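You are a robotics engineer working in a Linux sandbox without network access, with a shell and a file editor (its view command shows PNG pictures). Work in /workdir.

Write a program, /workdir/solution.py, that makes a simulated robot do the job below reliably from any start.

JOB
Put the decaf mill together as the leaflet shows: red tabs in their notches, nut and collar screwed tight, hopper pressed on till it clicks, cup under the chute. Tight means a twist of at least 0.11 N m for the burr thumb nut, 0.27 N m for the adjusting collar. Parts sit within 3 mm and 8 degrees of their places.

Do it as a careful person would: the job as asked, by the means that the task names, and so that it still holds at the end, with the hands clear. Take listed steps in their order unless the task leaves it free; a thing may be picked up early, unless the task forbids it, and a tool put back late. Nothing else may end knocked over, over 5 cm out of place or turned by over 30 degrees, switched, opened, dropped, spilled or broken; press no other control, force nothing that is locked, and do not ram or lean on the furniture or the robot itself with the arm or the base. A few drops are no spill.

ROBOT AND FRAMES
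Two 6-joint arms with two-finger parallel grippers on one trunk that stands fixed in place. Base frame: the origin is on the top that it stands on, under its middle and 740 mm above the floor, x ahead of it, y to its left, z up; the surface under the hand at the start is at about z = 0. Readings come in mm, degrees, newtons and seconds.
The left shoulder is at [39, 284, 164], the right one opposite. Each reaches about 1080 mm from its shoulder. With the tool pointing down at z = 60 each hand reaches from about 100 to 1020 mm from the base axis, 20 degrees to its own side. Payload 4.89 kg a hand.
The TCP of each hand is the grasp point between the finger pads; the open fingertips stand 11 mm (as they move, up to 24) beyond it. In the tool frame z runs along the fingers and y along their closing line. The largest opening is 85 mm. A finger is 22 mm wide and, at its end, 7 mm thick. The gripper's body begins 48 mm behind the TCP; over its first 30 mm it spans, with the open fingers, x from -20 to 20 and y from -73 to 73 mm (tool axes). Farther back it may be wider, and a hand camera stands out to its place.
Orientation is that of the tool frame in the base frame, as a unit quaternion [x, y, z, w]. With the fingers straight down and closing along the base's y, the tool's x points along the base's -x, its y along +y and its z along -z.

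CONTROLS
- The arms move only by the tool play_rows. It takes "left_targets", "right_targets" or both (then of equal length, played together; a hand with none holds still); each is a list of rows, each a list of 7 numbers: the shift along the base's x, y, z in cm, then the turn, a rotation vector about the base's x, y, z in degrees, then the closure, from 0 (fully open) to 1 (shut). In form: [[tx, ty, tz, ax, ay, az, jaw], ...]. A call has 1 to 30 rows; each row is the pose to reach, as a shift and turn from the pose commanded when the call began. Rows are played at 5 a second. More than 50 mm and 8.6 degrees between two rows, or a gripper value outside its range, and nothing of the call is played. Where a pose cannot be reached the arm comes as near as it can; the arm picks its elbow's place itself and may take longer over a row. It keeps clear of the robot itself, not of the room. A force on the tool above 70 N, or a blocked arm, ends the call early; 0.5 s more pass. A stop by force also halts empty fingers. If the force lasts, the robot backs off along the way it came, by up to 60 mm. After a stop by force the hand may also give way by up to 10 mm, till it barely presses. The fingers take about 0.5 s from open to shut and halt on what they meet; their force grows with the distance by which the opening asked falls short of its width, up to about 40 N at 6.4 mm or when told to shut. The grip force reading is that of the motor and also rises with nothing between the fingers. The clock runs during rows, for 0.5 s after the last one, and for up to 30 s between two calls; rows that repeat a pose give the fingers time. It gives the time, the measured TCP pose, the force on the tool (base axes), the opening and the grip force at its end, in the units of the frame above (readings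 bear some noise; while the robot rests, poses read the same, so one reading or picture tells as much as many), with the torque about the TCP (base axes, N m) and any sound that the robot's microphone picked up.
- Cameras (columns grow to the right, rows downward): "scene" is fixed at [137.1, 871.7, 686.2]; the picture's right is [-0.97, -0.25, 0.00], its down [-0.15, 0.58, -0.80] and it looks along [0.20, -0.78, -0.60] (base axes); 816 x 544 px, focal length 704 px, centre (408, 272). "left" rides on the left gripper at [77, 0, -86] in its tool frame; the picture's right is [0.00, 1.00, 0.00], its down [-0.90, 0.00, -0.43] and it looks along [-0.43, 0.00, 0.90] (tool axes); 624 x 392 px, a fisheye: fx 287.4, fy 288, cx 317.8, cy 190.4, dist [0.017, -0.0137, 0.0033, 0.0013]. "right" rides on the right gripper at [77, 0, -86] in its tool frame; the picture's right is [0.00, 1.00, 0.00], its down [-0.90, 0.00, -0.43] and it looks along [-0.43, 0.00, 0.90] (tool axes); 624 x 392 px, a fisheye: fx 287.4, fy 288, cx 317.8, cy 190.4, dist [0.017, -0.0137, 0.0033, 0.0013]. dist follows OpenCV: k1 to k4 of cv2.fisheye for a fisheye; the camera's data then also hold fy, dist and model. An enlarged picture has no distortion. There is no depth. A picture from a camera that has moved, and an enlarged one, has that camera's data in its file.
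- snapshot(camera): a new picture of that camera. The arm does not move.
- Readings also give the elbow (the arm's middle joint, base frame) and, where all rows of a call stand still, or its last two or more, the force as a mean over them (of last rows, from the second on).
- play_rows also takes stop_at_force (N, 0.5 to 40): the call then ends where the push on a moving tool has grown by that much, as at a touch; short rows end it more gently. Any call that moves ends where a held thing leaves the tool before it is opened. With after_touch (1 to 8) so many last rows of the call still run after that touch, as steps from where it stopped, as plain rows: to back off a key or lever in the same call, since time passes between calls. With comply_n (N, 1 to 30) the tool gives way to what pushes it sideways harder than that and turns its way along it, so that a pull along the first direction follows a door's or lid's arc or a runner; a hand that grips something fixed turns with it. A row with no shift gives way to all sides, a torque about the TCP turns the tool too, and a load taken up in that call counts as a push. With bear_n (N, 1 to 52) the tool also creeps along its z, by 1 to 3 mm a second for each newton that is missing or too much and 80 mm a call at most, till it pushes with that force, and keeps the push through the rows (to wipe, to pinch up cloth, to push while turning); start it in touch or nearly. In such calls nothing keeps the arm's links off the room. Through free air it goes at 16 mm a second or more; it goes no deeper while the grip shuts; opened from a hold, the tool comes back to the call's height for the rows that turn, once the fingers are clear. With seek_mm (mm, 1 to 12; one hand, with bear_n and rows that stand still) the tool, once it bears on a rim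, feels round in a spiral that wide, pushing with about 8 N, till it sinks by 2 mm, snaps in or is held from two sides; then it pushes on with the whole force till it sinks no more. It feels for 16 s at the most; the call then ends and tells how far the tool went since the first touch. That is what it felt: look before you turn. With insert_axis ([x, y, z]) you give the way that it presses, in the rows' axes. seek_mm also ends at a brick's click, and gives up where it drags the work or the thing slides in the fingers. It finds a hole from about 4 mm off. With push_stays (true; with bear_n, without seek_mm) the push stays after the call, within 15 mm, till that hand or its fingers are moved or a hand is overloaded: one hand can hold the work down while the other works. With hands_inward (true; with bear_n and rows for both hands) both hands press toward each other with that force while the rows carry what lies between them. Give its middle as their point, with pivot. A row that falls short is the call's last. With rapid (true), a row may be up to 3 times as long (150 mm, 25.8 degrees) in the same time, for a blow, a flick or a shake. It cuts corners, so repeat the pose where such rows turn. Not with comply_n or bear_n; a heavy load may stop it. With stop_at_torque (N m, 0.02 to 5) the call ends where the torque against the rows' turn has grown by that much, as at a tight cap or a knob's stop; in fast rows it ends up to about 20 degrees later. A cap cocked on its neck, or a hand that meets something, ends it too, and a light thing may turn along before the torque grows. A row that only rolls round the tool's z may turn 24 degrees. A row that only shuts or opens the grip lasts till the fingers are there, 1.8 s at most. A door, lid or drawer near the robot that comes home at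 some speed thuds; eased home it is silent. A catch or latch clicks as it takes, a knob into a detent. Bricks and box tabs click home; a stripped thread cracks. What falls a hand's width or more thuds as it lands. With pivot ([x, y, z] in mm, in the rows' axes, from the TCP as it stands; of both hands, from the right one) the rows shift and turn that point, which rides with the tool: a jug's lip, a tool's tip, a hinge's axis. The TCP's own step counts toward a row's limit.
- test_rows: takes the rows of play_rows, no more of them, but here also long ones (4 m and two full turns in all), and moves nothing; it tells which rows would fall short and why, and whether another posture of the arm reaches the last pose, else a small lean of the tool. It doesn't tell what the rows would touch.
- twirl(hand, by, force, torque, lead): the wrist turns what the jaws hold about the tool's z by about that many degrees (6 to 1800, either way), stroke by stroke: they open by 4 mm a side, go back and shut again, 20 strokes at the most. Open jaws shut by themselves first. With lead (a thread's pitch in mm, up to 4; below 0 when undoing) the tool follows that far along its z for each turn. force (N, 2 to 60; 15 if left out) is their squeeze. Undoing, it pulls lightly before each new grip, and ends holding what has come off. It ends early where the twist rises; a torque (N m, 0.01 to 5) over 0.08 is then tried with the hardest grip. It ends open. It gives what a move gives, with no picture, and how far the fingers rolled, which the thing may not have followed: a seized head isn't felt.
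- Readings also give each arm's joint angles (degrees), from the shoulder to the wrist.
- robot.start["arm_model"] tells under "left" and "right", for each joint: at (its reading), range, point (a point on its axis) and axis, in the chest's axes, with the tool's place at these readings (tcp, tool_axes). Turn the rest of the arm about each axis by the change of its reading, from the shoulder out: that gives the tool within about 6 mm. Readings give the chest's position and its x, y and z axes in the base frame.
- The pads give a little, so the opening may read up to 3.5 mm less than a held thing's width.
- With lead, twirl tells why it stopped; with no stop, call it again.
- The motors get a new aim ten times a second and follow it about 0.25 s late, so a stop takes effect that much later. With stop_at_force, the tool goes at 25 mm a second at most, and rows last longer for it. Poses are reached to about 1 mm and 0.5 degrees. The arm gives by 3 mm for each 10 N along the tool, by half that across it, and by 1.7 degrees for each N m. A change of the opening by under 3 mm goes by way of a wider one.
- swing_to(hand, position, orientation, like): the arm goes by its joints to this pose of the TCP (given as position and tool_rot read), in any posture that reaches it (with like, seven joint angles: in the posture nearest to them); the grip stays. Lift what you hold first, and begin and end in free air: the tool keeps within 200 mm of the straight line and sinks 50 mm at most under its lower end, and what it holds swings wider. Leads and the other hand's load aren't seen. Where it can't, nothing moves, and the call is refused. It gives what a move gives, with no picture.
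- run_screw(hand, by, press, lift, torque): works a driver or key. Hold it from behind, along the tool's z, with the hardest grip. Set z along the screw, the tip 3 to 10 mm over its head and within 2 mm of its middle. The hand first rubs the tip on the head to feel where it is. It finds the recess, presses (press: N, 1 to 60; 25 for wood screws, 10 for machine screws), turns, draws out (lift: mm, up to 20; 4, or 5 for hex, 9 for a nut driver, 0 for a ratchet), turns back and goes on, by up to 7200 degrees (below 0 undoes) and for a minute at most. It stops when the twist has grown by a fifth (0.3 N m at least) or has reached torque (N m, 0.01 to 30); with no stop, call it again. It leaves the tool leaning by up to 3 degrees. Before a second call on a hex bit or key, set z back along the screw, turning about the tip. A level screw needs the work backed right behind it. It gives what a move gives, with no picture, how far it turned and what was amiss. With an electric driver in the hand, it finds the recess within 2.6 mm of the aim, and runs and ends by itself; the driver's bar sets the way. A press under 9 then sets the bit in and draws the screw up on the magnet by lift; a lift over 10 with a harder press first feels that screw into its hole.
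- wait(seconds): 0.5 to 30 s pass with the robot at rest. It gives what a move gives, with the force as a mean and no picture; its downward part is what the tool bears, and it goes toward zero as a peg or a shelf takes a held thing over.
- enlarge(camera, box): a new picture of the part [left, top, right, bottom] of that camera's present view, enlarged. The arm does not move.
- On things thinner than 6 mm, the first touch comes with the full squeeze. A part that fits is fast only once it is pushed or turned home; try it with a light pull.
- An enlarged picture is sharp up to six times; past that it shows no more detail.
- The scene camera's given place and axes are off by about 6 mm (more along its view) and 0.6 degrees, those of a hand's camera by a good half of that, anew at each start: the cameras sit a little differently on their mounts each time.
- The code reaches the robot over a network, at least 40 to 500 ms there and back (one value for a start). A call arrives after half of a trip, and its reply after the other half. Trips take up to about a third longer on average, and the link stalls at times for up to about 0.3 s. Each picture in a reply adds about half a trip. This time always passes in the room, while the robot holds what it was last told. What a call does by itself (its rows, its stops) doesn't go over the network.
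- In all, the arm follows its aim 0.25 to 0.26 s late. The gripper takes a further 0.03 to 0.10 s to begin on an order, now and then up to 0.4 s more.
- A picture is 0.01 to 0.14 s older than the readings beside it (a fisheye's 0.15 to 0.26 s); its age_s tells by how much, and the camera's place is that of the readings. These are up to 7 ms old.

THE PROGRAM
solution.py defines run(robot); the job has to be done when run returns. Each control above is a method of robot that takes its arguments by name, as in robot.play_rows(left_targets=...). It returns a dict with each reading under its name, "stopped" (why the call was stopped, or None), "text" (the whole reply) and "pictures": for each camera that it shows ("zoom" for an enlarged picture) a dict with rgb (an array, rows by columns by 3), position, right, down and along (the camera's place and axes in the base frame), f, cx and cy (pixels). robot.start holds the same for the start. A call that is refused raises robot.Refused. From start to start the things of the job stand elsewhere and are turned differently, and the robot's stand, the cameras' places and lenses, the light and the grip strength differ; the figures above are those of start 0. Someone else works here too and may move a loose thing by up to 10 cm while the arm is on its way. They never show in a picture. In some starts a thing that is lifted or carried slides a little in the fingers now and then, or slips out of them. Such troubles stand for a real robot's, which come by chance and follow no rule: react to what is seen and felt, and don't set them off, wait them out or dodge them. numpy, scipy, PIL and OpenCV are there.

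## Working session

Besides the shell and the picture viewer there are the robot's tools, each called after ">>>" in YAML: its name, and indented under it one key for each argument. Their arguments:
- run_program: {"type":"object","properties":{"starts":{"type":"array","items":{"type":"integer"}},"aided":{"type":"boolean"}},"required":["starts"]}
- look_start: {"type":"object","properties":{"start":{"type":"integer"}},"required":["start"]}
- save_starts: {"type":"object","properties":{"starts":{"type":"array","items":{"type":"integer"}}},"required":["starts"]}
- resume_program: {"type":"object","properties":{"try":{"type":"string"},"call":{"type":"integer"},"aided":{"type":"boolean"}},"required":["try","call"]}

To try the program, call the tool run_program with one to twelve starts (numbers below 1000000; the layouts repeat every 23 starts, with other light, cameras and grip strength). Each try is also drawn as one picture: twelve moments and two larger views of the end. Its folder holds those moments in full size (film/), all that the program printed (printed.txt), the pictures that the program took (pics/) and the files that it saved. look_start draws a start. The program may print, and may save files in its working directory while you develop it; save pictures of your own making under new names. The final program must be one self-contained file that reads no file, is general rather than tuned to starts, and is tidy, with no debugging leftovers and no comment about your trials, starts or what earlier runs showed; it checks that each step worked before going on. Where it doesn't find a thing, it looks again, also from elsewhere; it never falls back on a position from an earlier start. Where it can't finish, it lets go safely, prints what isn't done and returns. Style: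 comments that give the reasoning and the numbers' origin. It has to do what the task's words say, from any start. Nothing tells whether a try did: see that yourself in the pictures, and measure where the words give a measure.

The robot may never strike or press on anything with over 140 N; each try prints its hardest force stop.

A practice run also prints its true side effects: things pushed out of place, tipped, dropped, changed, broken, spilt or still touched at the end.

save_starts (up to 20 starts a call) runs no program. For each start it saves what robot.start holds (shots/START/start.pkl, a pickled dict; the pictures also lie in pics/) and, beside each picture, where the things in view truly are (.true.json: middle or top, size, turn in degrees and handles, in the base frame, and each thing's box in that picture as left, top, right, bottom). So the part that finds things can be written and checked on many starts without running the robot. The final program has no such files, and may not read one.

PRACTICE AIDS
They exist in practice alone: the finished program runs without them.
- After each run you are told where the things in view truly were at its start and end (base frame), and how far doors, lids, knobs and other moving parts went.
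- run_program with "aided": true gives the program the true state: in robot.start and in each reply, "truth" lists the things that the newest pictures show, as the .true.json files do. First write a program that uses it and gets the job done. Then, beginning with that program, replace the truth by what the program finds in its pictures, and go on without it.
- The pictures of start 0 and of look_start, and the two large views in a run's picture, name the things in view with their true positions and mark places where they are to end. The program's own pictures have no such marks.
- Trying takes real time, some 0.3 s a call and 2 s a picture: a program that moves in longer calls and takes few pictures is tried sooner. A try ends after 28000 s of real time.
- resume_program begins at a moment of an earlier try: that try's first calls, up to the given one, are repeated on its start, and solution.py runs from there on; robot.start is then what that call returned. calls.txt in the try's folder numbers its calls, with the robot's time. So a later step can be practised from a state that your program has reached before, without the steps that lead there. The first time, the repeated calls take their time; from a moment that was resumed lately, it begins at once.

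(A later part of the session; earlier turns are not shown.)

```bash
cd /workdir && cat src/7_job*
```

```text
# ---------------------------------------------------------------------------------------------
# The job. Each part is looked at, taken, brought over the mill, set in, driven home, let go of
# and looked at again. Whatever goes wrong on the way raises Trouble, and the step starts afresh.
# ---------------------------------------------------------------------------------------------

# Height of the foot where the thread takes, its pitch, and the twist to end with: a third or
# more above what the task calls tight (0.11 and 0.27 N m). Both threads are right-handed.
THREADS = {"nut": (164, 1.25, 0.17), "collar": (133, 2.0, 0.36)}
SNAPS = ("hopper", "lid")
TRIES = 6  # for each part; one that lies upside down takes three


class Grasp:
    """A hand that closes on a part to `width`; `local` is the tool's pose in the part's frame."""

    def __init__(self, hand, local, width, merit):
        self.hand, self.local, self.width, self.merit = hand, local, width, merit
        self.opening = min(width + 12, 85)

    def on(self, part, slabs):
        """The tool's pose, and by how much it had to be drawn back to clear the ground."""
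        tool = part @ self.local
        tips = np.vstack([tool([(x, side * (gap / 2 + y), tip_reach(gap)) for x in (-11, 0, 11) for y in (-1, 9)
                                for side in (-1, 1)]) for gap in (self.width, self.opening)])
        backs = np.arange(0, 30, 0.5)
        clear = np.min([slab.distance(tips - backs[:, None, None] * tool.axis).min(axis=1) for slab in slabs], axis=0)
        back = backs[np.argmax(clear >= 1.4)]
        return tool.shifted(-back * tool.axis), back


class Job:
    def __init__(self, robot):
        self.rig = Rig(robot)
        self.scene = Scene(self.rig)
        self.failed = []  # hand and tool pose of grasps that led to trouble
        self.hand, self.grasp = None, None  # the hand at work, and its latest grasp
        self.misjudged = np.zeros(3)  # by how much its camera errs about the part that it holds
        self.handled = False  # whether the part in question has been touched yet

    def run(self):
        for name, part in PARTS.items():
            if name in self.scene.fitted:
                continue
            self.failed, self.handled, self.lost_at_mill = [], False, False
            for _ in range(TRIES):
                try:
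                    if self.mount(name):
                        break
                except Trouble as trouble:
                    print(f"{part.title}: {trouble}")
                    self.scene.forget(name)
                    self.recover()
            if name not in self.scene.fitted:
                break
            print(f"{part.title}: in place")
        for hand in HANDS:
            with contextlib.suppress(Trouble):
                self.rig.withdraw(hand)
        missing = [part.title for name, part in PARTS.items() if name not in self.scene.fitted]
        print("Not done: " + ", ".join(missing) if missing else "The mill is put together.")

    def mount(self, name):
        """Gives True when the part is in place, False if it has only been turned over so far."""
        scene = self.scene
        if name not in scene.at:
            scene.seek(name, self.handled, self.lost_at_mill)
        lay = self.take(name)
        self.rig.sounds.clear()
        if angle(lay.axis, Z) > STANDING:
            self.lift()
            self.set_down()
            return False
        if name == "cup":
            self.lift()
            self.serve()
        else:
            if not self.begun(name, lay):
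                self.lift()
                self.set_in(name)
            self.drive_home(name)
        self.let_go()
        if not (scene.inspect(self.hand, name) or scene.inspect(other(self.hand), name)):
            raise Trouble("it is not seen to sit in its place")
        scene.fitted.append(name)
        scene.note_mill(scene.mill)
        return True

    def begun(self, name, pose):
        """Whether a part is on its way into its place, so that it must not be pulled at."""
        off = pose.p - self.scene.place_of(name).p
        return norm(off[:2]) < 3 and angle(pose.axis, Z) < 6 and pose.p[2] < PARTS[name].entry - 1.5

    def recover(self):
        """Empty the hand, without dropping what it holds, and bring it up into free air."""
        rig, hand = self.rig, self.hand
        if hand is None:
            return
        self.lost_at_mill = self.handled and norm((rig.tool(hand).p - self.scene.mill.p)[:2]) < 130
        for step in range(3):
            with contextlib.suppress(Trouble):
                rig.call("wait", seconds=1.0)  # for what has fallen to come to rest
                if rig.held[hand] and rig.gap(hand) > self.grasp.width - 5 and step < 2:
                    name, pose = rig.held[hand]
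                    if not self.begun(name, rig.tool(hand) @ pose):
                        self.lift()
                        self.set_down()
                        return
                return self.let_go()

    # --- taking a part

    def ways_to_grip(self, name, hand):
        part, pose, grasps = PARTS[name], self.scene.at[name], []
        if angle(pose.axis, Z) > STANDING:
            # It is turned over about the closing line, so the tool leans away from where the top is to go.
            width, half = 2 * part.shape.radius, self.turning_over(name, pose.axis) / 2
            ways = range(0, 360, 20) if pose.axis[2] < -0.97 else [heading(pose.axis)]
            for way, lean, side in itertools.product(ways, half * np.array([1, 0.7, 0.4, 0]), (0, 180)):
                R = turn(way * Z) @ turn(lean * Y) @ upright(side)
                tool = Pose(pose(part.waist) - R[:, 2] * (tip_reach(width) - min(part.shape.radius / 3, 8)), R)
                grasps.append(Grasp(hand, pose.inverse() @ tool, width, lean / 3))
            return grasps
        # Next to the mill the hand must lean away from it, and with the cup away from the chute.
        # Next to a board's edge it helps to grip with one side of the pads.
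        styles = [(0, 0), (0, 5), (0, -5), (14, 6), (-14, -6), (28, 6), (-28, -6), (42, 6), (-42, -6)]
        for lean, aside in [(lean, 0) for lean in (18, 30, 45, 60, -30, -45, -60)] if name == "cup" else styles:
            R = DOWN @ turn(-lean * Y)
            crossing = (part.tips + (11 - abs(aside)) * abs(np.sin(np.radians(lean))) * (name != "cup")) * Z
            grip = Pose(crossing - R @ (aside, 0, tip_reach(part.width)), R)
            merit = -abs(lean) / 5 - abs(aside) / 2
            if name == "cup":
                grip = grip.shifted(10 * (Z + grip.axis))
                merit += self.cup_route(hand, grip)[0]
            # The ring is best held with a tab toward the camera, which can then check its turn.
            grasps += [Grasp(hand, turned @ grip, part.width, merit + 5 * abs(turned.R[1, 0]) * (name == "ring"))
                       for turned in spun(range(0, 360, 15))]
        return grasps

    @staticmethod
    def turning_over(name, axis):
        """How far a fallen part is turned in one go: it falls the last 15 degrees by itself. One
        that is upside down is laid on its side first, unless it is too flat to lie there."""
        shape = PARTS[name].shape
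        return min(angle(axis, Z) - 15, 80 if shape.height > 1.15 * shape.radius else 112)

    def approach(self, name, tool):
        """Poses on the way to a grasp: over it, where the last picture is taken, and at it."""
        pose, shape = self.scene.at[name], PARTS[name].shape
        rims = pose(np.vstack([circle(radius, z, 12) for radius, z in shape.rims]))
        clear = tip_reach(0) + 4 - np.min((rims - tool.p) @ tool.axis)
        poses = [tool.shifted(-back * tool.axis) for back in (clear + 16, clear, clear / 2, 0)]
        return [poses[0].shifted(Z * rise) for rise in (70, 35)] + poses

    def choose_grasp(self, name, preferred=None):
        """The grasp that best combines its own merit with room, depth and a wrist in mid range."""
        rig, part, pose, slabs = self.rig, PARTS[name], self.scene.at[name], self.scene.slabs()
        grasps = [grasp for hand in HANDS for grasp in self.ways_to_grip(name, hand)]
        for grasp in grasps:
            grasp.merit += 2 * np.tanh(pose.p[1] * MIRROR[grasp.hand][1] / 100) + 5 * (grasp.hand == preferred) - sum(
                8 * np.exp(-norm(turn_of(pose.R @ grasp.local.R @ R.T)) / 40) for hand, R in self.failed if hand == grasp.hand)
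        best, chosen = -np.inf, None
        for grasp in sorted(grasps, key=lambda grasp: -grasp.merit):
            if grasp.merit <= best:
                break
            tool, back = grasp.on(pose, slabs)
            merit = grasp.merit - 25 * back / (part.shape.height - part.tips)
            if merit > best and back < 0.6 * (part.shape.height - part.tips):
                room = rig.rate(grasp.hand, self.approach(name, tool) + [tool.shifted(45 * Z), tool.shifted(90 * Z)],
                                carried=hand_balls(grasp.opening), partner=False, floor=-15,
                                ignore=(name, "stack") if pose.p[2] > 100 else (name,)).min()
                merit += min(room - 10, 0) - abs(joints_for(grasp.hand, tool)[5]) / 60 if room > 1 else -np.inf
                best, chosen = (merit, grasp) if merit > best else (best, chosen)
        if chosen is None:
            raise Trouble("no hand can get at it")
        return chosen

    def take(self, name):
        """Close a hand on the part, where it lies; gives its pose."""
        rig, scene, pictures = self.rig, self.scene, {}
        grasp = self.choose_grasp(name)
        while grasp.hand not in pictures:  # a hand goes only by what its own camera has seen
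            self.hand = grasp.hand
            pictures[grasp.hand] = scene.examine(grasp.hand, name)
            grasp = self.choose_grasp(name, grasp.hand)
        self.hand, self.grasp, hand = grasp.hand, grasp, grasp.hand
        tool = grasp.on(scene.at[name], scene.slabs())[0]
        self.failed.append((hand, tool.R))
        rig.grip(hand, grasp.opening)
        way = self.approach(name, tool)
        rig.travel(hand, way[2], way)
        scene.confirm(hand, name, pictures[hand])
        pose = scene.at[name]
        tool = grasp.on(pose, scene.slabs())[0]
        over = self.approach(name, tool)[3]
        rig.glide(hand, over, 8)
        rig.settle(hand, over)
        self.handled = True
        if rig.line(hand, tool, 4, stop_at_force=5):
            if norm(rig.tool(hand).p - tool.p) > 3.5:
                raise Trouble("the fingers met something on the way down")
            tool = rig.tool(hand).shifted(-1.2 * tool.axis)  # they touch the ground
        rig.settle(hand, tool)
        rig.grip(hand, 0)
        if abs(rig.gap(hand) - grasp.width) > 3.5:
            raise Trouble(f"the fingers closed to {rig.gap(hand):.0f} mm, not {grasp.width:.0f}")
        # The pads centre the part between them and set it square.
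        held = rig.tool(hand).inverse() @ pose
        held = held.turned(swing(held.axis, held.axis * [1, 0, 1]), held(PARTS[name].middle))
        rig.held[hand] = name, Pose(held.p * [1, 0, 1], held.R)
        scene.forget(name)
        # One picture misjudges distance by up to 2 mm. Now, before the part can slide, that error shows.
        held, seen = rig.held[hand][1], self.seen_in_hand()
        ray = unit(held(PARTS[name].middle) - rig.camera[hand].p)
        self.misjudged = ray * np.clip((seen.p - held.p) @ ray, -2.5, 2.5)
        return pose

    def lift(self):
        """Raise the held part straight up, clear of the table's things, or of the mill if it is over that."""
        rig, hand = self.rig, self.hand
        tool = rig.tool(hand)
        foot = (tool @ rig.held[hand][1]).p
        local = self.scene.mill.inverse()(foot)
        if foot[2] > 100 and norm(local[:2]) < 80:
            rig.glide(hand, tool.shifted(Z * max(self.scene.top() + 22 - foot[2], 1)), 8, stop_at_force=12)
        elif foot[2] < 70 and norm(local[:2] - (HOLDER, 0)) < 24:  # from under the chute
            rig.glide(hand, tool.shifted(Z * (22 - foot[2])), 4)
            rig.glide(hand, rig.tool(hand).shifted(self.scene.mill.R[:, 0] * (HOLDER + 30 - local[0])), 8)
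        else:
            rig.glide(hand, tool.shifted(12 * Z), 6)
        rig.rise(hand)

    def seen_in_hand(self):
        """How the part sits in the fingers: as it was gripped, unless another pose, slid or
        swung between the pads, fits clearly better."""
        rig, hand = self.rig, self.hand
        name, held = rig.held[hand]
        part = PARTS[name]
        picture = rig.photo(hand, (rig.tool(hand) @ held)(part.middle), part.shape.span + 10)
        tool = picture.tool
        found = fit([picture], part.shape, tool @ held, [2, 2, 2, 1.5, 1.5, 0.01], (1.5, 1, 0.6))
        pads = Z * (tip_reach(rig.gap(hand)) - 6)
        stances = [tool @ held.turned(turn(swung * Y), pads) for swung in range(-30, 31, 3)]
        slides = np.array([(x, 0, z) for x in np.arange(-8, 8.1, 0.8) for z in np.arange(-6, 12.1, 1.5)]) @ tool.R.T
        for _, pose in best_places([picture], part.shape, stances, slides, 0.7, 3, 2):
            slid = fit([picture], part.shape, pose, [2, 2, 2, 2, 2, 0.01], (1.5, 1, 0.6))
            found = slid if slid.support > 1.15 * found.support else found
        if found.support < 0.8 * part.clear:
            raise Trouble("it is not seen in the fingers")
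        return tool.inverse() @ (name == "ring" and with_tabs_seen([picture], found.pose) or found.pose)

    def look_in_hand(self):
        self.rig.held[self.hand] = self.rig.held[self.hand][0], self.seen_in_hand().shifted(-self.misjudged)

    @staticmethod
    def way_out(tool):
        return [tool.shifted(rise * Z - 25 * tool.axis) for rise in (0, 35, 70)]

    def let_go(self):
        """Open a little and draw the fingers back into free air."""
        rig, hand = self.rig, self.hand
        held, rig.held[hand] = rig.held[hand], None
        rig.grip(hand, min(max(rig.gap(hand), self.grasp.width if self.grasp else 0) + 8, 85))
        tool = rig.tool(hand)
        if tool.p[2] < rig.floor:
            rig.glide(hand, self.way_out(tool)[0], 8)
        elif self.scene.mill and norm((tool.p - self.scene.mill.p)[:2]) < 80:
            top = max(self.scene.top(), (tool @ held[1]).p[2] + PARTS[held[0]].shape.height if held else 0)
            rig.glide(hand, tool.shifted(Z * max(top + 45 - tool.p[2], 1)), 8)
        rig.rise(hand)

    def set_down(self):
        """Put the held part on a free spot of the table, turned toward upright as far as the
        hand can lean."""
        rig, scene, hand = self.rig, self.scene, self.hand
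        name, held = rig.held[hand]
        part, tool = PARTS[name], rig.tool(hand)
        level = swing(tool.R[:, 1], tool.R[:, 1] * [1, 1, 0]) @ tool.R
        axis = level @ held.axis
        most = self.turning_over(name, axis) if angle(axis, Z) > STANDING else angle(axis, Z)
        ways = [turn(sign * share * level[:, 1]) @ level for share in np.linspace(0, most, 12) for sign in (-1, 1)]
        R = min((R for R in ways if angle(R[:, 2], -Z) < 61), key=lambda R: angle(R @ held.axis, Z) + angle(R[:, 2], -Z) / 20)
        stance = part.shape.resting(R @ held.axis)
        spots = scene.on_ground(grid((330, 0, 0), (210, 350), 35))
        rim = circle(part.shape.span + 18, 0, 12)
        spots = spots[[np.ptp(scene.on_ground(spot + rim)[:, 2]) == 0 and spot[2] < 10 for spot in spots]]
        room = np.min([block.distance(spots + 5 * Z) for block in MAST + FEET + sum(rig.room.values(), [])], axis=0)
        merit = np.minimum(room, 130) - np.linalg.norm(spots - tool.p, axis=1) / 10
        options = [Pose(spot + turn(yaw * Z) @ (stance.p - R @ held.p), turn(yaw * Z) @ R)
                   for spot in spots[np.argsort(-merit)[:10]] for yaw in range(0, 360, 30)]
        room = np.min([rig.rate(hand, [option.shifted(rise * Z) for option in options], carried=hand_balls(rig.gap(hand) + 8),
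                                partner=False, floor=-20) for rise in (0, 50, 110)], axis=0)
        options = list(itertools.compress(options, room > min(18, room.max() - 2)))
        if room.max() < 3:
            raise Trouble("there is no free spot to put it down")
        goal = options[np.argmin(rig.effort(hand, options) + np.arange(len(options)))]
        rig.travel(hand, goal.shifted(16 * Z), [goal])
        rig.line(hand, goal.shifted(-8 * Z), 2, stop_at_force=3)
        pose = rig.tool(hand) @ held
        self.let_go()
        settled = Z if angle(pose.axis, Z) < 75 else unit(pose.axis * [1, 1, 0])
        scene.note(name, part.shape.resting(settled).shifted(scene.on_ground(pose(part.middle)[None])[0]))

    # --- at the mill

    def foot(self):
        """Where the held part's foot is, in the mill's frame."""
        return (self.scene.mill.inverse() @ self.rig.tool(self.hand) @ self.rig.held[self.hand][1]).p

    def tool_for(self, foot, spin):
        """The tool pose that holds the part upright, with its foot at this place of the mill's frame."""
        return self.scene.mill @ Pose(foot, turn(spin * Z)) @ self.rig.held[self.hand][1].inverse()

    def set_in(self, name):
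        """Lower the part into its place till it rests there, or on the start of its thread."""
        rig, scene, hand, part = self.rig, self.scene, self.hand, PARTS[name]
        height = scene.top() + 24
        for _ in range(3):
            # From 55 mm aside the camera looks past the part, nearly straight down on the seat.
            spins = np.array([0, 180]) if name == "ring" else np.arange(0, 360, 15)
            overs = [self.tool_for(height * Z, spin) for spin in spins]
            views = [over.shifted(15 * Z - 55 * unit(over.R[:, 0] * [1, 1, 0])) for over in overs]
            room = np.min([rig.rate(hand, tools, partner=False, ignore=("stack",)) for tools in
                           (overs, views, [self.tool_for(part.entry * Z, spin) for spin in spins])], axis=0)
            if room.max() < 3:
                raise Trouble("it cannot be brought over the mill as it is held")
            # With the wrist near the middle of its range, it can turn both ways.
            best = np.argmax([min(clear, 16) - abs(joints_for(hand, over)[5]) / 30 if clear >= 3 else -99
                              for clear, over in zip(room, overs)])
            spin = spins[best]
            rig.travel(hand, views[best], [turned for way in (-90, 0, 90) for turned in [self.tool_for(part.seat * Z, spin + way)]])
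            scene.look_at_mill(hand)
            rig.glide(hand, self.tool_for(height * Z, spin), 15)
            before = rig.held[hand][1]
            self.look_in_hand()
            if name == "ring" and before.R[:, 0] @ rig.held[hand][1].R[:, 0] < 0:
                spin += 180
            if self.lower(name, spin):
                return
            self.lift()
        raise Trouble("it does not go into its place")

    def press(self, force, rows=8, **options):
        """Bear straight down; gives how far the part sank."""
        rig, hand, before = self.rig, self.hand, self.foot()[2]
        rig.play(hand, [rig.tool(hand)] * rows, bear_n=force, insert_axis=[0, 0, -1], **options)
        return before - self.foot()[2]

    def holds(self):
        """Whether the part withstands a light pull: 5 mm up would take some 15 N."""
        return bool(self.rig.line(self.hand, self.rig.tool(self.hand).shifted(5 * Z), 1, stop_at_force=4))

    def goes_in(self, name):
        """Bear down lightly till the part sinks no more; is it then where it should be?"""
        part = PARTS[name]
        goal = THREADS[name][0] if name in THREADS else part.seat + 3 * (name in SNAPS)
        while self.press(7, int(np.clip(8 + self.foot()[2] - goal, 8, 30))) > 1 and self.foot()[2] > goal + 1:
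            pass
        # A part that has missed its fit stands 4 mm too high at least; a threaded one only 2 to 3.
        return abs(self.foot()[2] - goal + 0.7) < 3 and (name not in THREADS or self.holds())

    def lower(self, name, spin):
        rig, hand, part = self.rig, self.hand, PARTS[name]
        if self.foot()[2] > 172 and part.entry < 160:  # a wide part first passes over the shaft
            rig.glide(hand, self.tool_for(171 * Z, spin), 8, stop_at_force=8)
        rig.line(hand, self.tool_for((part.entry + 4) * Z, spin), 5, stop_at_force=8)
        if self.foot()[2] > part.entry + 7:
            return False
        rig.settle(hand, self.tool_for((part.entry + 4) * Z, spin))
        if self.goes_in(name):
            return True
        self.press(9, seek_mm=3)
        for way in (5, -10, 15, -20) if name == "ring" else ():  # its tabs may rest beside their notches
            if self.foot()[2] > part.seat + 2.3:
                turned = rig.tool(hand).turned(turn(way * Z), self.scene.mill(self.foot()))
                rig.line(hand, turned, degrees=1, bear_n=5, insert_axis=[0, 0, -1])
        return self.goes_in(name)

    def drive_home(self, name):
        rig, hand, part = self.rig, self.hand, PARTS[name]
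        if name in THREADS:
            return self.screw(name)
        if name in SNAPS:
            for force in (12, 18, 25):
                if rig.sounds and self.foot()[2] < part.seat + 2.5:
                    return
                self.press(force)
            if self.foot()[2] > part.seat + 1.5:
                raise Trouble("it does not click home")

    def screw(self, name):
        rig, hand, part = self.rig, self.hand, PARTS[name]
        start, pitch, torque = THREADS[name]
        tool = rig.tool(hand)
        # The wrist turns about its own axis, which must be the thread's; else grip the part anew.
        true = Pose([*self.scene.mill.p[:2], self.foot()[2] + part.tips + tip_reach(part.width)],
                    swing(tool.axis, -Z) @ tool.R)
        if norm(true.p - tool.p) > 1.8 or angle(tool.axis, -Z) > 2:
            rig.grip(hand, part.width + 10)
            rig.glide(hand, true, 3)
            rig.settle(hand, true)
        for _ in range(int((start - part.seat) / pitch / 2) + 3):
            stopped = rig.call("twirl", hand=hand, by=720, force=25, torque=torque, lead=pitch)
            rig.jaw[hand] = 1 - rig.gap(hand) / 85
            if "rose to the torque" in (stopped or ""):
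                return
        raise Trouble("it does not come tight")

    # --- the cup

    def cup_route(self, hand, grip):
        """The best way to bring the cup under the chute, with the tool at `grip` in the cup's frame:
        its merit, the cup's spin, and the places in the mill's frame that its foot passes.

        It comes down beside the chute and goes in 7 mm up, over the holder's ridge and under the
        chute's lip."""
        home, routes, tools = np.array([HOLDER, 0, PARTS["cup"].seat]), [], []
        for aside, entry in itertools.product(range(-60, 61, 15), ((112, 0), (104, 30), (104, -30), (82, 46), (82, -46))):
            spin, way = aside - heading(-grip.axis), np.array([(*entry, 120), (*entry, 70), (*entry, 21), home + 7 * Z, home])
            routes.append((-(abs(aside) + abs(entry[1])) / 40, spin, way))
            tools += [self.scene.mill @ Pose(foot, turn(spin * Z)) @ grip for foot in way]
            tools += self.way_out(tools[-1])
        room = self.rig.rate(hand, tools, carried=hand_balls(PARTS["cup"].width + 8), partner=False, floor=0,
                             ignore=("cup",)).reshape(len(routes), -1).min(axis=1)
        return max(((merit + min(clear, 8) if clear > 1 else -np.inf, spin, way)
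                    for (merit, spin, way), clear in zip(routes, room)), key=lambda route: route[0])

    def serve(self):
        rig, scene, hand = self.rig, self.scene, self.hand
        views, plain = scene.viewpoints(hand, scene.mill(circle(30, 147, 10)), (230, 280), (0, 10), ("stack",), 18)
        rig.travel(hand, views[np.argmax(plain - rig.effort(hand, views) / 500)])
        scene.look_at_mill(hand)
        self.look_in_hand()
        merit, spin, way = self.cup_route(hand, rig.held[hand][1].inverse())
        if merit == -np.inf:
            raise Trouble("it cannot be brought under the chute as it is held")
        rig.travel(hand, self.tool_for(way[0], spin), [self.tool_for(foot, spin) for foot in way])
        self.look_in_hand()
        for foot in way[1:4]:
            rig.glide(hand, self.tool_for(foot, spin), 5, stop_at_force=6)
        rig.settle(hand, self.tool_for(way[3], spin))
        rig.line(hand, self.tool_for(way[4] - 4 * Z, spin), 1.5, stop_at_force=3)
        if self.foot()[2] > way[4][2] + 1.8:  # it stands on the holder's ridge
            self.press(8, seek_mm=4)


def run(robot):
    Job(robot).run()
```

```bash
cd /workdir && cat src/6_scene*
```

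```text
# ---------------------------------------------------------------------------------------------
# The scene: where things are, and the looking that finds it out.
# ---------------------------------------------------------------------------------------------

STANDING = 40  # degrees; on the edge of a board a part that stands leans by up to 30
ANY_WAY = directions((0, 25, 70, 92, 115, 155, 180), 28)


def upright(yaw):
    """The tool pointing down, rolled by `yaw` about the vertical."""
    return turn(yaw * Z) @ DOWN


def corners(pose, box):
    return pose(list(itertools.product(*zip(*box))))


def drum(pose, radius, height):
    return Block(pose, (-radius, -radius, 0), (radius, radius, height), round=True)


class Scene:
    CRUISE = 95  # height of all travel: the tallest loose part, askew on a board, reaches 88

    def __init__(self, rig):
        self.rig = rig
        self.at = {}  # name: pose of the foot of each loose part
        self.fitted = []  # names of the parts that are in their places
        self.mill, self.leaflet, self.boards = None, None, []
        self.calibrated = set()
        self.table_tone = {}  # hand: the bare table as that camera sees it
        # Till the room has been seen, the hands go no lower and no farther ahead than they start.
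        starts = np.array([rig.tool(hand).p for hand in HANDS])
        rig.floor = starts[:, 2].min() - 30
        rig.fence(starts[:, 0].max() + 70)

    # --- bookkeeping

    def note(self, name, pose):
        self.at[name] = pose
        self.rig.room[name] = [drum(pose, PARTS[name].shape.radius, PARTS[name].shape.height)]

    def forget(self, name):
        self.at.pop(name, None)
        self.rig.room.pop(name, None)

    def note_mill(self, pose):
        self.mill = Pose(pose.p * [1, 1, 0], turn(heading(pose.R[:, 0]) * Z))
        self.rig.room["mill"] = [Block(self.mill, *box) for box in (PLATE, BODY, CHUTE)]
        self.rig.room["stack"] = [drum(self.mill, 28, 136), drum(self.mill, 4, 167)] + [
            drum(self.place_of(name), PARTS[name].shape.radius, PARTS[name].shape.height) for name in self.fitted]

    def place_of(self, name):
        return self.mill @ Pose((HOLDER * (name == "cup"), 0, PARTS[name].seat))

    def top(self):
        return max([167] + [PARTS[name].seat + PARTS[name].shape.height for name in self.fitted])

    def slabs(self):
        """The flat things that a part can stand on, the table first."""
        return ([Block(Pose(), (-2000, -2000, -500), (2000, 2000, 0))]
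                + [Block(board, *BOARD_BOX) for board in self.boards] + [Block(self.mill, *PLATE)])

    def on_ground(self, places):
        """The places, each at the height of what lies under it."""
        level = places * [1, 1, 0]
        heights = [np.where(slab.distance(level + Z) < 0, 2 * slab.half[2], 0) for slab in self.slabs()[1:]]
        return level + np.max(heights, axis=0)[:, None] * Z

    # --- the whole table

    def overview(self, shift):
        """Eight pictures that cover the table from the robot's feet to the wall, most of it from
        two sides; the robot itself is blanked in them."""
        rig, pictures = self.rig, []
        ball = unit(corners(Pose(), ((-1, -1, -1), (1, 1, 1))).tolist() + [*np.eye(3), *-np.eye(3)])
        for hand, x, pitch in (("left", 440, -5), ("right", 440, -5), ("right", 300, 20), ("left", 300, 20)):
            rig.open_wide(hand)
            rig.travel(hand, Pose(np.add((x, 170, 380), shift) * MIRROR[hand], turn(pitch * Y) @ DOWN))
            for left in (98, 298):
                picture = rig.enlarge(hand, (left, 0, left + 240, 240))
                for block in MAST[:3] + FEET:
                    picture.blank(corners(block.local.inverse(), block.half * [[-0.8, -0.8, -1], [0.8, 0.8, 1]]))
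                for box in finger_boxes(picture.gap):
                    picture.blank(corners(picture.tool, box))
                for arm in HANDS:
                    centres, radii, link = arm_balls(arm, rig.joints(arm), hand_balls(85))
                    for centre, radius in itertools.compress(zip(centres[0], radii), (link < 3) | (arm != hand)):
                        picture.blank(centre + 0.9 * radius * ball)
                pictures.append(picture)
        return pictures

    def survey(self, shift, wanted, fallen):
        """Find all that there is; gives the poses that the wanted part may have, the likeliest first."""
        pictures = self.overview(shift)
        if not (self.find_leaflet(pictures) and self.find_mill(pictures, (330, 0, 0), (300, 420))):
            return []
        self.find_boards(pictures)
        for hand in HANDS:
            if hand not in self.calibrated:
                self.calibrate(hand)
        return self.find_parts(pictures, wanted, fallen)

    def seek(self, name, fallen, at_mill):
        """Find a part, looking again from other places if need be, and checking from close by.

        One that has `fallen` may lie any way up; one lost `at_mill` is first sought on the mill."""
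        if at_mill and self.find_on_mill(name):
            return
        for shift in ((0, 0, 0), (-40, 90, 20), (-60, -80, 40)):
            for pose in self.survey(shift, name, fallen or any(shift))[:4]:
                self.note(name, pose)
                with contextlib.suppress(Trouble):
                    return self.examine(HANDS[int(pose.p[1] < 0)], name)
                self.forget(name)
            if self.mill and self.find_on_mill(name):
                return
        missing = "leaflet" if self.leaflet is None else "mill" if self.mill is None else PARTS[name].title
        raise Trouble(f"the {missing} is nowhere to be seen")

    def find_leaflet(self, pictures):
        places = grid((480, 100, 0), (220, 400), 8)
        score, pose = best_places(pictures, LEAFLET, spun(range(-12, 13, 3)), places, 5)[0]
        if score > 0.35:
            self.leaflet = pose
            self.rig.room["leaflet"] = [Block(pose @ FACE, *FACE_BOX)]
            self.rig.fence(pose.p[0] + 205)  # the easel is 195 deep, and the wall is behind it
        return self.leaflet is not None

    def find_mill(self, pictures, middle, reach):
        """The round seat gives the place, whichever way the mill is turned; its outline the turn."""
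        whole = mill_shape(self.fitted, outline=True)
        spots = best_places(pictures, mill_shape(self.fitted), [Pose()], grid(middle, reach, 4), 2.5, count=2)
        score, pose = max((best_places(pictures, whole, spun(range(0, 360, 5)), grid(spot.p, 4, 4), 3)[0]
                           for _, spot in spots), key=lambda match: match[0])
        if score > 0.33:
            self.note_mill(fit(pictures, whole, pose, [5, 5, 0.1, 0.01, 0.01, 4], (4, 2, 1)).pose)
            self.rig.floor = self.CRUISE
        return score > 0.33

    def find_boards(self, pictures):
        matches = best_places(pictures, BOARD, spun(range(-12, 13, 3)), grid((330, 0, 0), (240, 440), 8), 5, 2, 180)
        self.boards = [fit(pictures, BOARD, pose, [8, 8, 0.1, 0.01, 0.01, 3], (8, 4, 2)).pose
                       for score, pose in matches if score > 0.45]

    def likeness(self, pictures, name):
        """A bonus for searches: how far (0 to 0.6) the pictures show the part's colour at each place."""
        part = PARTS[name]

        def bonus(R, places):
            total, seen = 0, 0.3
            for picture in pictures:
                pixels = picture.project(places[:, None] + part.skin @ R.T)[0]
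                shown = sample(picture.open, pixels) * np.all((pixels > 0) & (pixels < picture.size), axis=-1)
                off = (tone(sample(picture.rgb, pixels)) - self.table_tone[picture.hand] - part.tone) / part.tone_spread
                total += np.mean(shown * np.exp(-0.5 * np.sum(off ** 2, axis=-1)), axis=1)
                seen += shown.mean(axis=1)
            return 0.6 * total / seen
        return bonus

    def find_parts(self, pictures, wanted, fallen):
        for picture in pictures:
            picture.blank(corners(self.leaflet @ FACE, ((0, -210, 0), (305, 210, 0))))
            for box in (BODY, CHUTE, ((-30, -30, 125), (30, 30, self.top() - 20))):
                picture.blank(corners(self.mill, box))
        places = self.on_ground(grid((290, 0, 0), (360, 520), 4))
        bare = places[places[:, 2] == 0][::7]
        for hand in HANDS:
            self.table_tone[hand] = np.median(np.vstack([
                tone(picture.colours(bare[picture.shows(bare) & (sample(picture.open, picture.project(bare)[0]) > 0)]))
                for picture in pictures if picture.hand == hand]), axis=0)
        matches = []
        for name, part in PARTS.items():
            self.forget(name)
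            if name not in self.fitted:
                axes = ANY_WAY if fallen and name == wanted else [Z]
                bonus = self.likeness(pictures, name)
                for _, pose in best_places(pictures, part.shape, [part.shape.resting(axis) for axis in axes],
                                           places, 2.5, 4, 30, bonus):
                    near = [turned for turned in directions((0, 15, 30, 90, 180), 17) if angle(turned, pose.axis) < 35]
                    local = grid(pose(part.middle) * [1, 1, 0], 6, 2)
                    matches.append((name, *best_places(
                        pictures, part.shape, [part.shape.resting(axis) for axis in near + [pose.axis]],
                        np.vstack([local, local + 8 * Z, self.on_ground(local)]), 1.5, bonus=bonus)[0]))
        # The surest matches go first, and no two parts can be in one place.
        chances = []
        for name, score, pose in sorted(matches, key=lambda match: -match[1]):
            taken = any(norm((pose(PARTS[name].middle) - place(PARTS[rival].middle))[:2])
                        < 0.7 * (PARTS[name].shape.radius + PARTS[rival].shape.radius) for rival, place in self.at.items())
            if score > 0.55 and not taken:
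                chances += [pose] * (name == wanted)
                if name not in self.at:
                    self.note(name, pose)
        return chances

    # --- close looks

    def viewpoints(self, hand, points, distances, pitches, ignore, row=0.0):
        """Tool poses that the arm can take to see the points, each with the share in plain view."""
        rig = self.rig
        views = [rig.aiming(hand, points.mean(axis=0), upright(yaw) @ turn(pitch * Y), distance, row)
                 for yaw in range(0, 360, 20) for pitch in pitches for distance in distances]
        views = list(itertools.compress(views, rig.rate(hand, views, partner=False) > rig.ROOMY + 2))
        if not views:
            raise Trouble(f"the {hand} camera cannot get a view")
        blocks = [block for name, some in rig.room.items() if name not in ignore for block in some] + MAST + FEET
        eyes = np.array([view(rig.camera[hand].p) for view in views])[:, None]
        hidden = [hidden_by([(-block.half, block.half)], block.local(points + 0 * eyes), block.local(eyes))
                  for block in blocks]
        return views, 1 - np.any(hidden, axis=0).mean(axis=1)

    def pictures_of(self, hand, points, radius, ignore, pitches=(0, -18)):
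        """One close picture after the other, each from a new side."""
        rig, middle, rays = self.rig, points.mean(axis=0), []
        rig.open_wide(hand)
        views, plain = self.viewpoints(hand, points, (180, 215, 250, 300), pitches, ignore)
        eyes = np.array([view(rig.camera[hand].p) for view in views]) - middle
        while True:
            novelty = [min([45] + [angle(eye, ray) for ray in rays]) / 45 for eye in eyes]
            best = np.argmax(3 * plain + 2 * np.array(novelty) - np.linalg.norm(eyes, axis=1) / 150
                             - rig.effort(hand, views) / 250)
            rig.travel(hand, views[best])
            rays.append(eyes[best])
            yield rig.photo(hand, middle, radius)

    def calibrate(self, hand):
        """Find a camera's true mount: the one with which views of the seat from all sides agree."""
        rig, shape, fits = self.rig, mill_shape(), []
        point = self.mill(148 * Z)
        rig.open_wide(hand)
        for roll, pitch, distance in ((0, 25, 230), (0, 0, 170), (100, 0, 200), (0, -20, 190), (-100, 0, 200)):
            views = self.viewpoints(hand, point[None], (distance, distance + 50), (pitch,), ("stack",))[0]
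            rig.travel(hand, min(views, key=lambda view: abs(joints_for(hand, view)[5] - roll) + view.p[2] / 2))
            picture = rig.photo(hand, point, 42)
            # A picture alone puts the seat somewhere within the errors of the mount, most of all in depth.
            across, ray = grid((0, 0, 0), 12, 1.2) @ picture.eye.R.T, unit(point - picture.eye.p)
            fits.append(max((fit([picture], shape, best_places([picture], shape, [self.mill], across + depth * ray, 1)[0][1],
                                 [5, 5, 5, 0.01, 0.01, 0.01], (1.5, 1, 0.6)) for depth in range(-15, 16, 5)),
                            key=lambda found: found.merit))
        matches, pose = [found.matches[0].settled(found.pose) for found in fits if found.support > 0.3], self.mill
        if len(matches) < 4:
            raise Trouble(f"the {hand} camera does not see the mill where it was")
        for _ in range(4):
            pose = improve(matches, pose, self.mill, [10, 10, 0.5, 0.01, 0.01, 0.01], 0.2, with_mount=True)
        found = fit([match.picture for match in matches], shape, pose, [2, 2, 1, 0.01, 0.01, 3], (1, 0.6))
        if found.support < 0.4:
            rig.mounts[hand] = Pose()
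            raise Trouble(f"the {hand} camera's views of the mill do not agree")
        self.note_mill(found.pose)
        self.calibrated.add(hand)

    def accept(self, name, found):
        """Take a fit of a loose part as its place, if the picture bears it out."""
        part, pose = PARTS[name], found.pose
        if found.support < part.clear:
            self.forget(name)
            raise Trouble(f"the {part.title} is not where it was")
        if name == "seal" and pose.axis[2] < 0:  # it is the same both ways up
            pose = pose.turned(turn(180 * pose.R[:, 0]), pose(part.middle))
        if angle(pose.axis, Z) < 3.5:  # nothing here rests at so small a slant: it stands flat
            pose = pose.turned(swing(pose.axis, Z), pose(part.middle))
            level = min((0, BOARD_BOX[1][2], PLATE[1][2]), key=lambda z: abs(z - pose.p[2]))
            pose = pose.shifted(Z * (level - pose.p[2]) * (abs(level - pose.p[2]) < 2.5))
        self.note(name, pose)

    def examine(self, hand, name):
        """Two close pictures of a loose part give its place and its attitude; the ring may take
        more, till a tab shows. Gives the pictures."""
        part, guess = PARTS[name], self.at[name]
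        low = guess.p[2] - part.shape.resting(guess.axis).p[2]
        source = self.pictures_of(hand, guess(part.skin + Z), part.shape.span + 14, (name, "stack"),
                                  (-18,) if name == "ring" else (0, -18))
        pictures = [next(source), next(source)]
        # The survey may have taken it for the wrong way up, or a board's thickness too high or low.
        axes = [axis for axis in directions(range(0, 181, 10), 11) if abs(axis @ guess.axis) > 0.8]
        local = grid(guess(part.middle) * [1, 1, 0], 10, 1.5)
        places = np.vstack([local + z * Z for z in ((0, 8) if low < 11 else (low - 3, low, low + 3))])
        rough = best_places(pictures, part.shape, [part.shape.resting(axis) for axis in axes], places, 1, 4, 7)
        self.accept(name, max((pin_down(pictures, part.shape, pose) for _, pose in rough), key=lambda found: found.merit))
        while name == "ring" and angle(self.at[name].axis, Z) < STANDING:
            turned = with_tabs_seen(pictures, self.at[name])
            if turned:
                self.note(name, turned)
                break
            if len(pictures) == 5:
                raise Trouble("the ring's red tabs do not show")
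            pictures.append(next(source))
        return pictures

    def confirm(self, hand, name, pictures):
        """A last picture from just over the part: it must still be there, and is measured better."""
        part, pose = PARTS[name], self.at[name]
        picture = self.rig.photo(hand, pose(part.middle), part.shape.span + 8)
        found = fit([picture], part.shape, pose, [1, 1, 1, 2, 2, 0.01], (1.5, 1, 0.6))
        if found.support >= part.clear:
            found = fit(pictures + [picture], part.shape, pose, [2, 2, 2, 4, 4, 0.01], (1.2, 0.6))
        self.accept(name, found)

    def look_at_mill(self, hand):
        """Measure the mill again with the camera of the hand that is to work on it, as the two
        arms' readings differ by a millimetre. The wide picture gives its turn."""
        rig, seat, whole = self.rig, mill_shape(self.fitted), mill_shape(self.fitted, outline=True)
        pictures = [rig.photo(hand, self.mill(145 * Z), 45), rig.photo(hand, self.mill((35, 0, 50)), 130)]
        covers = [(PARTS[rig.held[hand][0]].shape, rig.tool(hand) @ rig.held[hand][1])] if rig.held[hand] else []
        rough = best_places(pictures[:1], seat, [self.mill], grid((0, 0, 0), 9, 0.9), 0.8)[0][1]
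        rough = best_places(pictures[1:], whole, [rough @ turned for turned in spun(range(-20, 21))], np.zeros((1, 3)), 1.2)[0][1]
        rough = fit(pictures, whole, rough, [2, 2, 0.1, 0.01, 0.01, 2], (1.5, 0.8), covers).pose
        found = fit(pictures[:1], seat, rough, [1, 1, 0.1, 0.01, 0.01, 0.3], (0.8, 0.6), covers)
        if found.support < 0.25:
            raise Trouble("the mill is not where it was")
        self.note_mill(found.pose)

    def inspect(self, hand, name):
        """Look from aside at a part that has been let go of: does it sit in its place?

        Its height has been felt already; this shows that the fingers left it there. The mill may
        have been nudged meanwhile, so the part is judged against the mill in the same picture."""
        part, place = PARTS[name], self.place_of(name)
        picture = next(self.pictures_of(hand, place(part.skin + Z * part.middle), part.shape.span + 16, ("stack", name), (-12,)))
        stack, mill = mill_shape(self.fitted, outline=name == "cup"), self.mill
        if name != "cup":
            mill = best_places([picture], mill_shape(self.fitted + [name]), [mill], grid((0, 0, 0), 4, 0.8), 0.7)[0][1]
        place = mill @ self.mill.inverse() @ place
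        found = fit([picture], part.shape, place, [0.7, 0.7, 1, 2, 2, 0.01], covers=[(stack, mill)])
        return found.support > 0.9 * part.clear and norm(found.pose.p - place.p) < 2.6 and angle(found.pose.axis, Z) < 6

    def find_on_mill(self, name):
        """Look for a part on top of the mill, or for the cup on its plate."""
        part, place = PARTS[name], self.place_of(name)
        hand = HANDS[int(place.p[1] < 0)]
        source = self.pictures_of(hand, place(circle(30, 15, 10)), part.shape.span + 45, ("stack", name))
        pictures = [next(source), next(source)]
        heights = np.arange(part.seat, part.entry + 6, 4)
        centred = np.vstack([grid(place.p * [1, 1, 0] + z * Z, 12, 2) for z in heights])
        astray = np.vstack([grid(place.p * [1, 1, 0] + z * Z, 48, 3) for z in {min(125, part.seat), *heights[::2]}])
        bonus, rough = self.likeness(pictures, name), []
        for axes, places in ((directions((0, 10, 20, 30), 11), centred), (ANY_WAY, astray)):
            rough += best_places(pictures, part.shape, [part.shape.resting(axis) for axis in axes], places, 1.5, 3, 10, bonus)
        covers = [(mill_shape(self.fitted), self.mill)]
        found = max((pin_down(pictures, part.shape, pose, covers=covers) for _, pose in rough), key=lambda match: match.merit)
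        if found.support > 1.2 * part.clear:
            self.accept(name, found)
        return name in self.at


def with_tabs_seen(pictures, ring):
    """The ring's pose, turned so that its red tabs lie on its y axis; None if no picture shows one."""
    radius, height, width = TAB
    best = (0, 0)
    for picture in pictures:
        points = ring(circle(radius, height, 360))
        facing = np.sum(unit(picture.eye.p - points) * (circle(1, 0, 360) @ ring.R.T), axis=1)
        # Wood is warm too, but only on a tab does red stand far above green: by 0.4 to 0.8 here.
        red = np.max(np.log(picture.colours([points, points - 1.5 * ring.axis]) + 25) @ [1, -1.6, 0.6], axis=0)
        red = np.clip((red - np.median(red) - 0.12) / 0.12, 0, 1) * (facing > 0.12) * picture.shows(points)
        share = np.mean([np.roll(red, k) for k in range(-(width // 2), width // 2 + 1)], axis=0)
        middle = share.argmax()
        near = wrap(np.arange(360) - middle)
        if share[middle] > 0.7:  # of those that show a tab, the most frontal picture is the truest
            best = max(best, (facing[middle], middle + np.average(near, weights=red * (np.abs(near) < width))))
    return ring @ Pose(R=turn(wrap(best[1] - 90, 180) * Z)) if best[0] else None
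```

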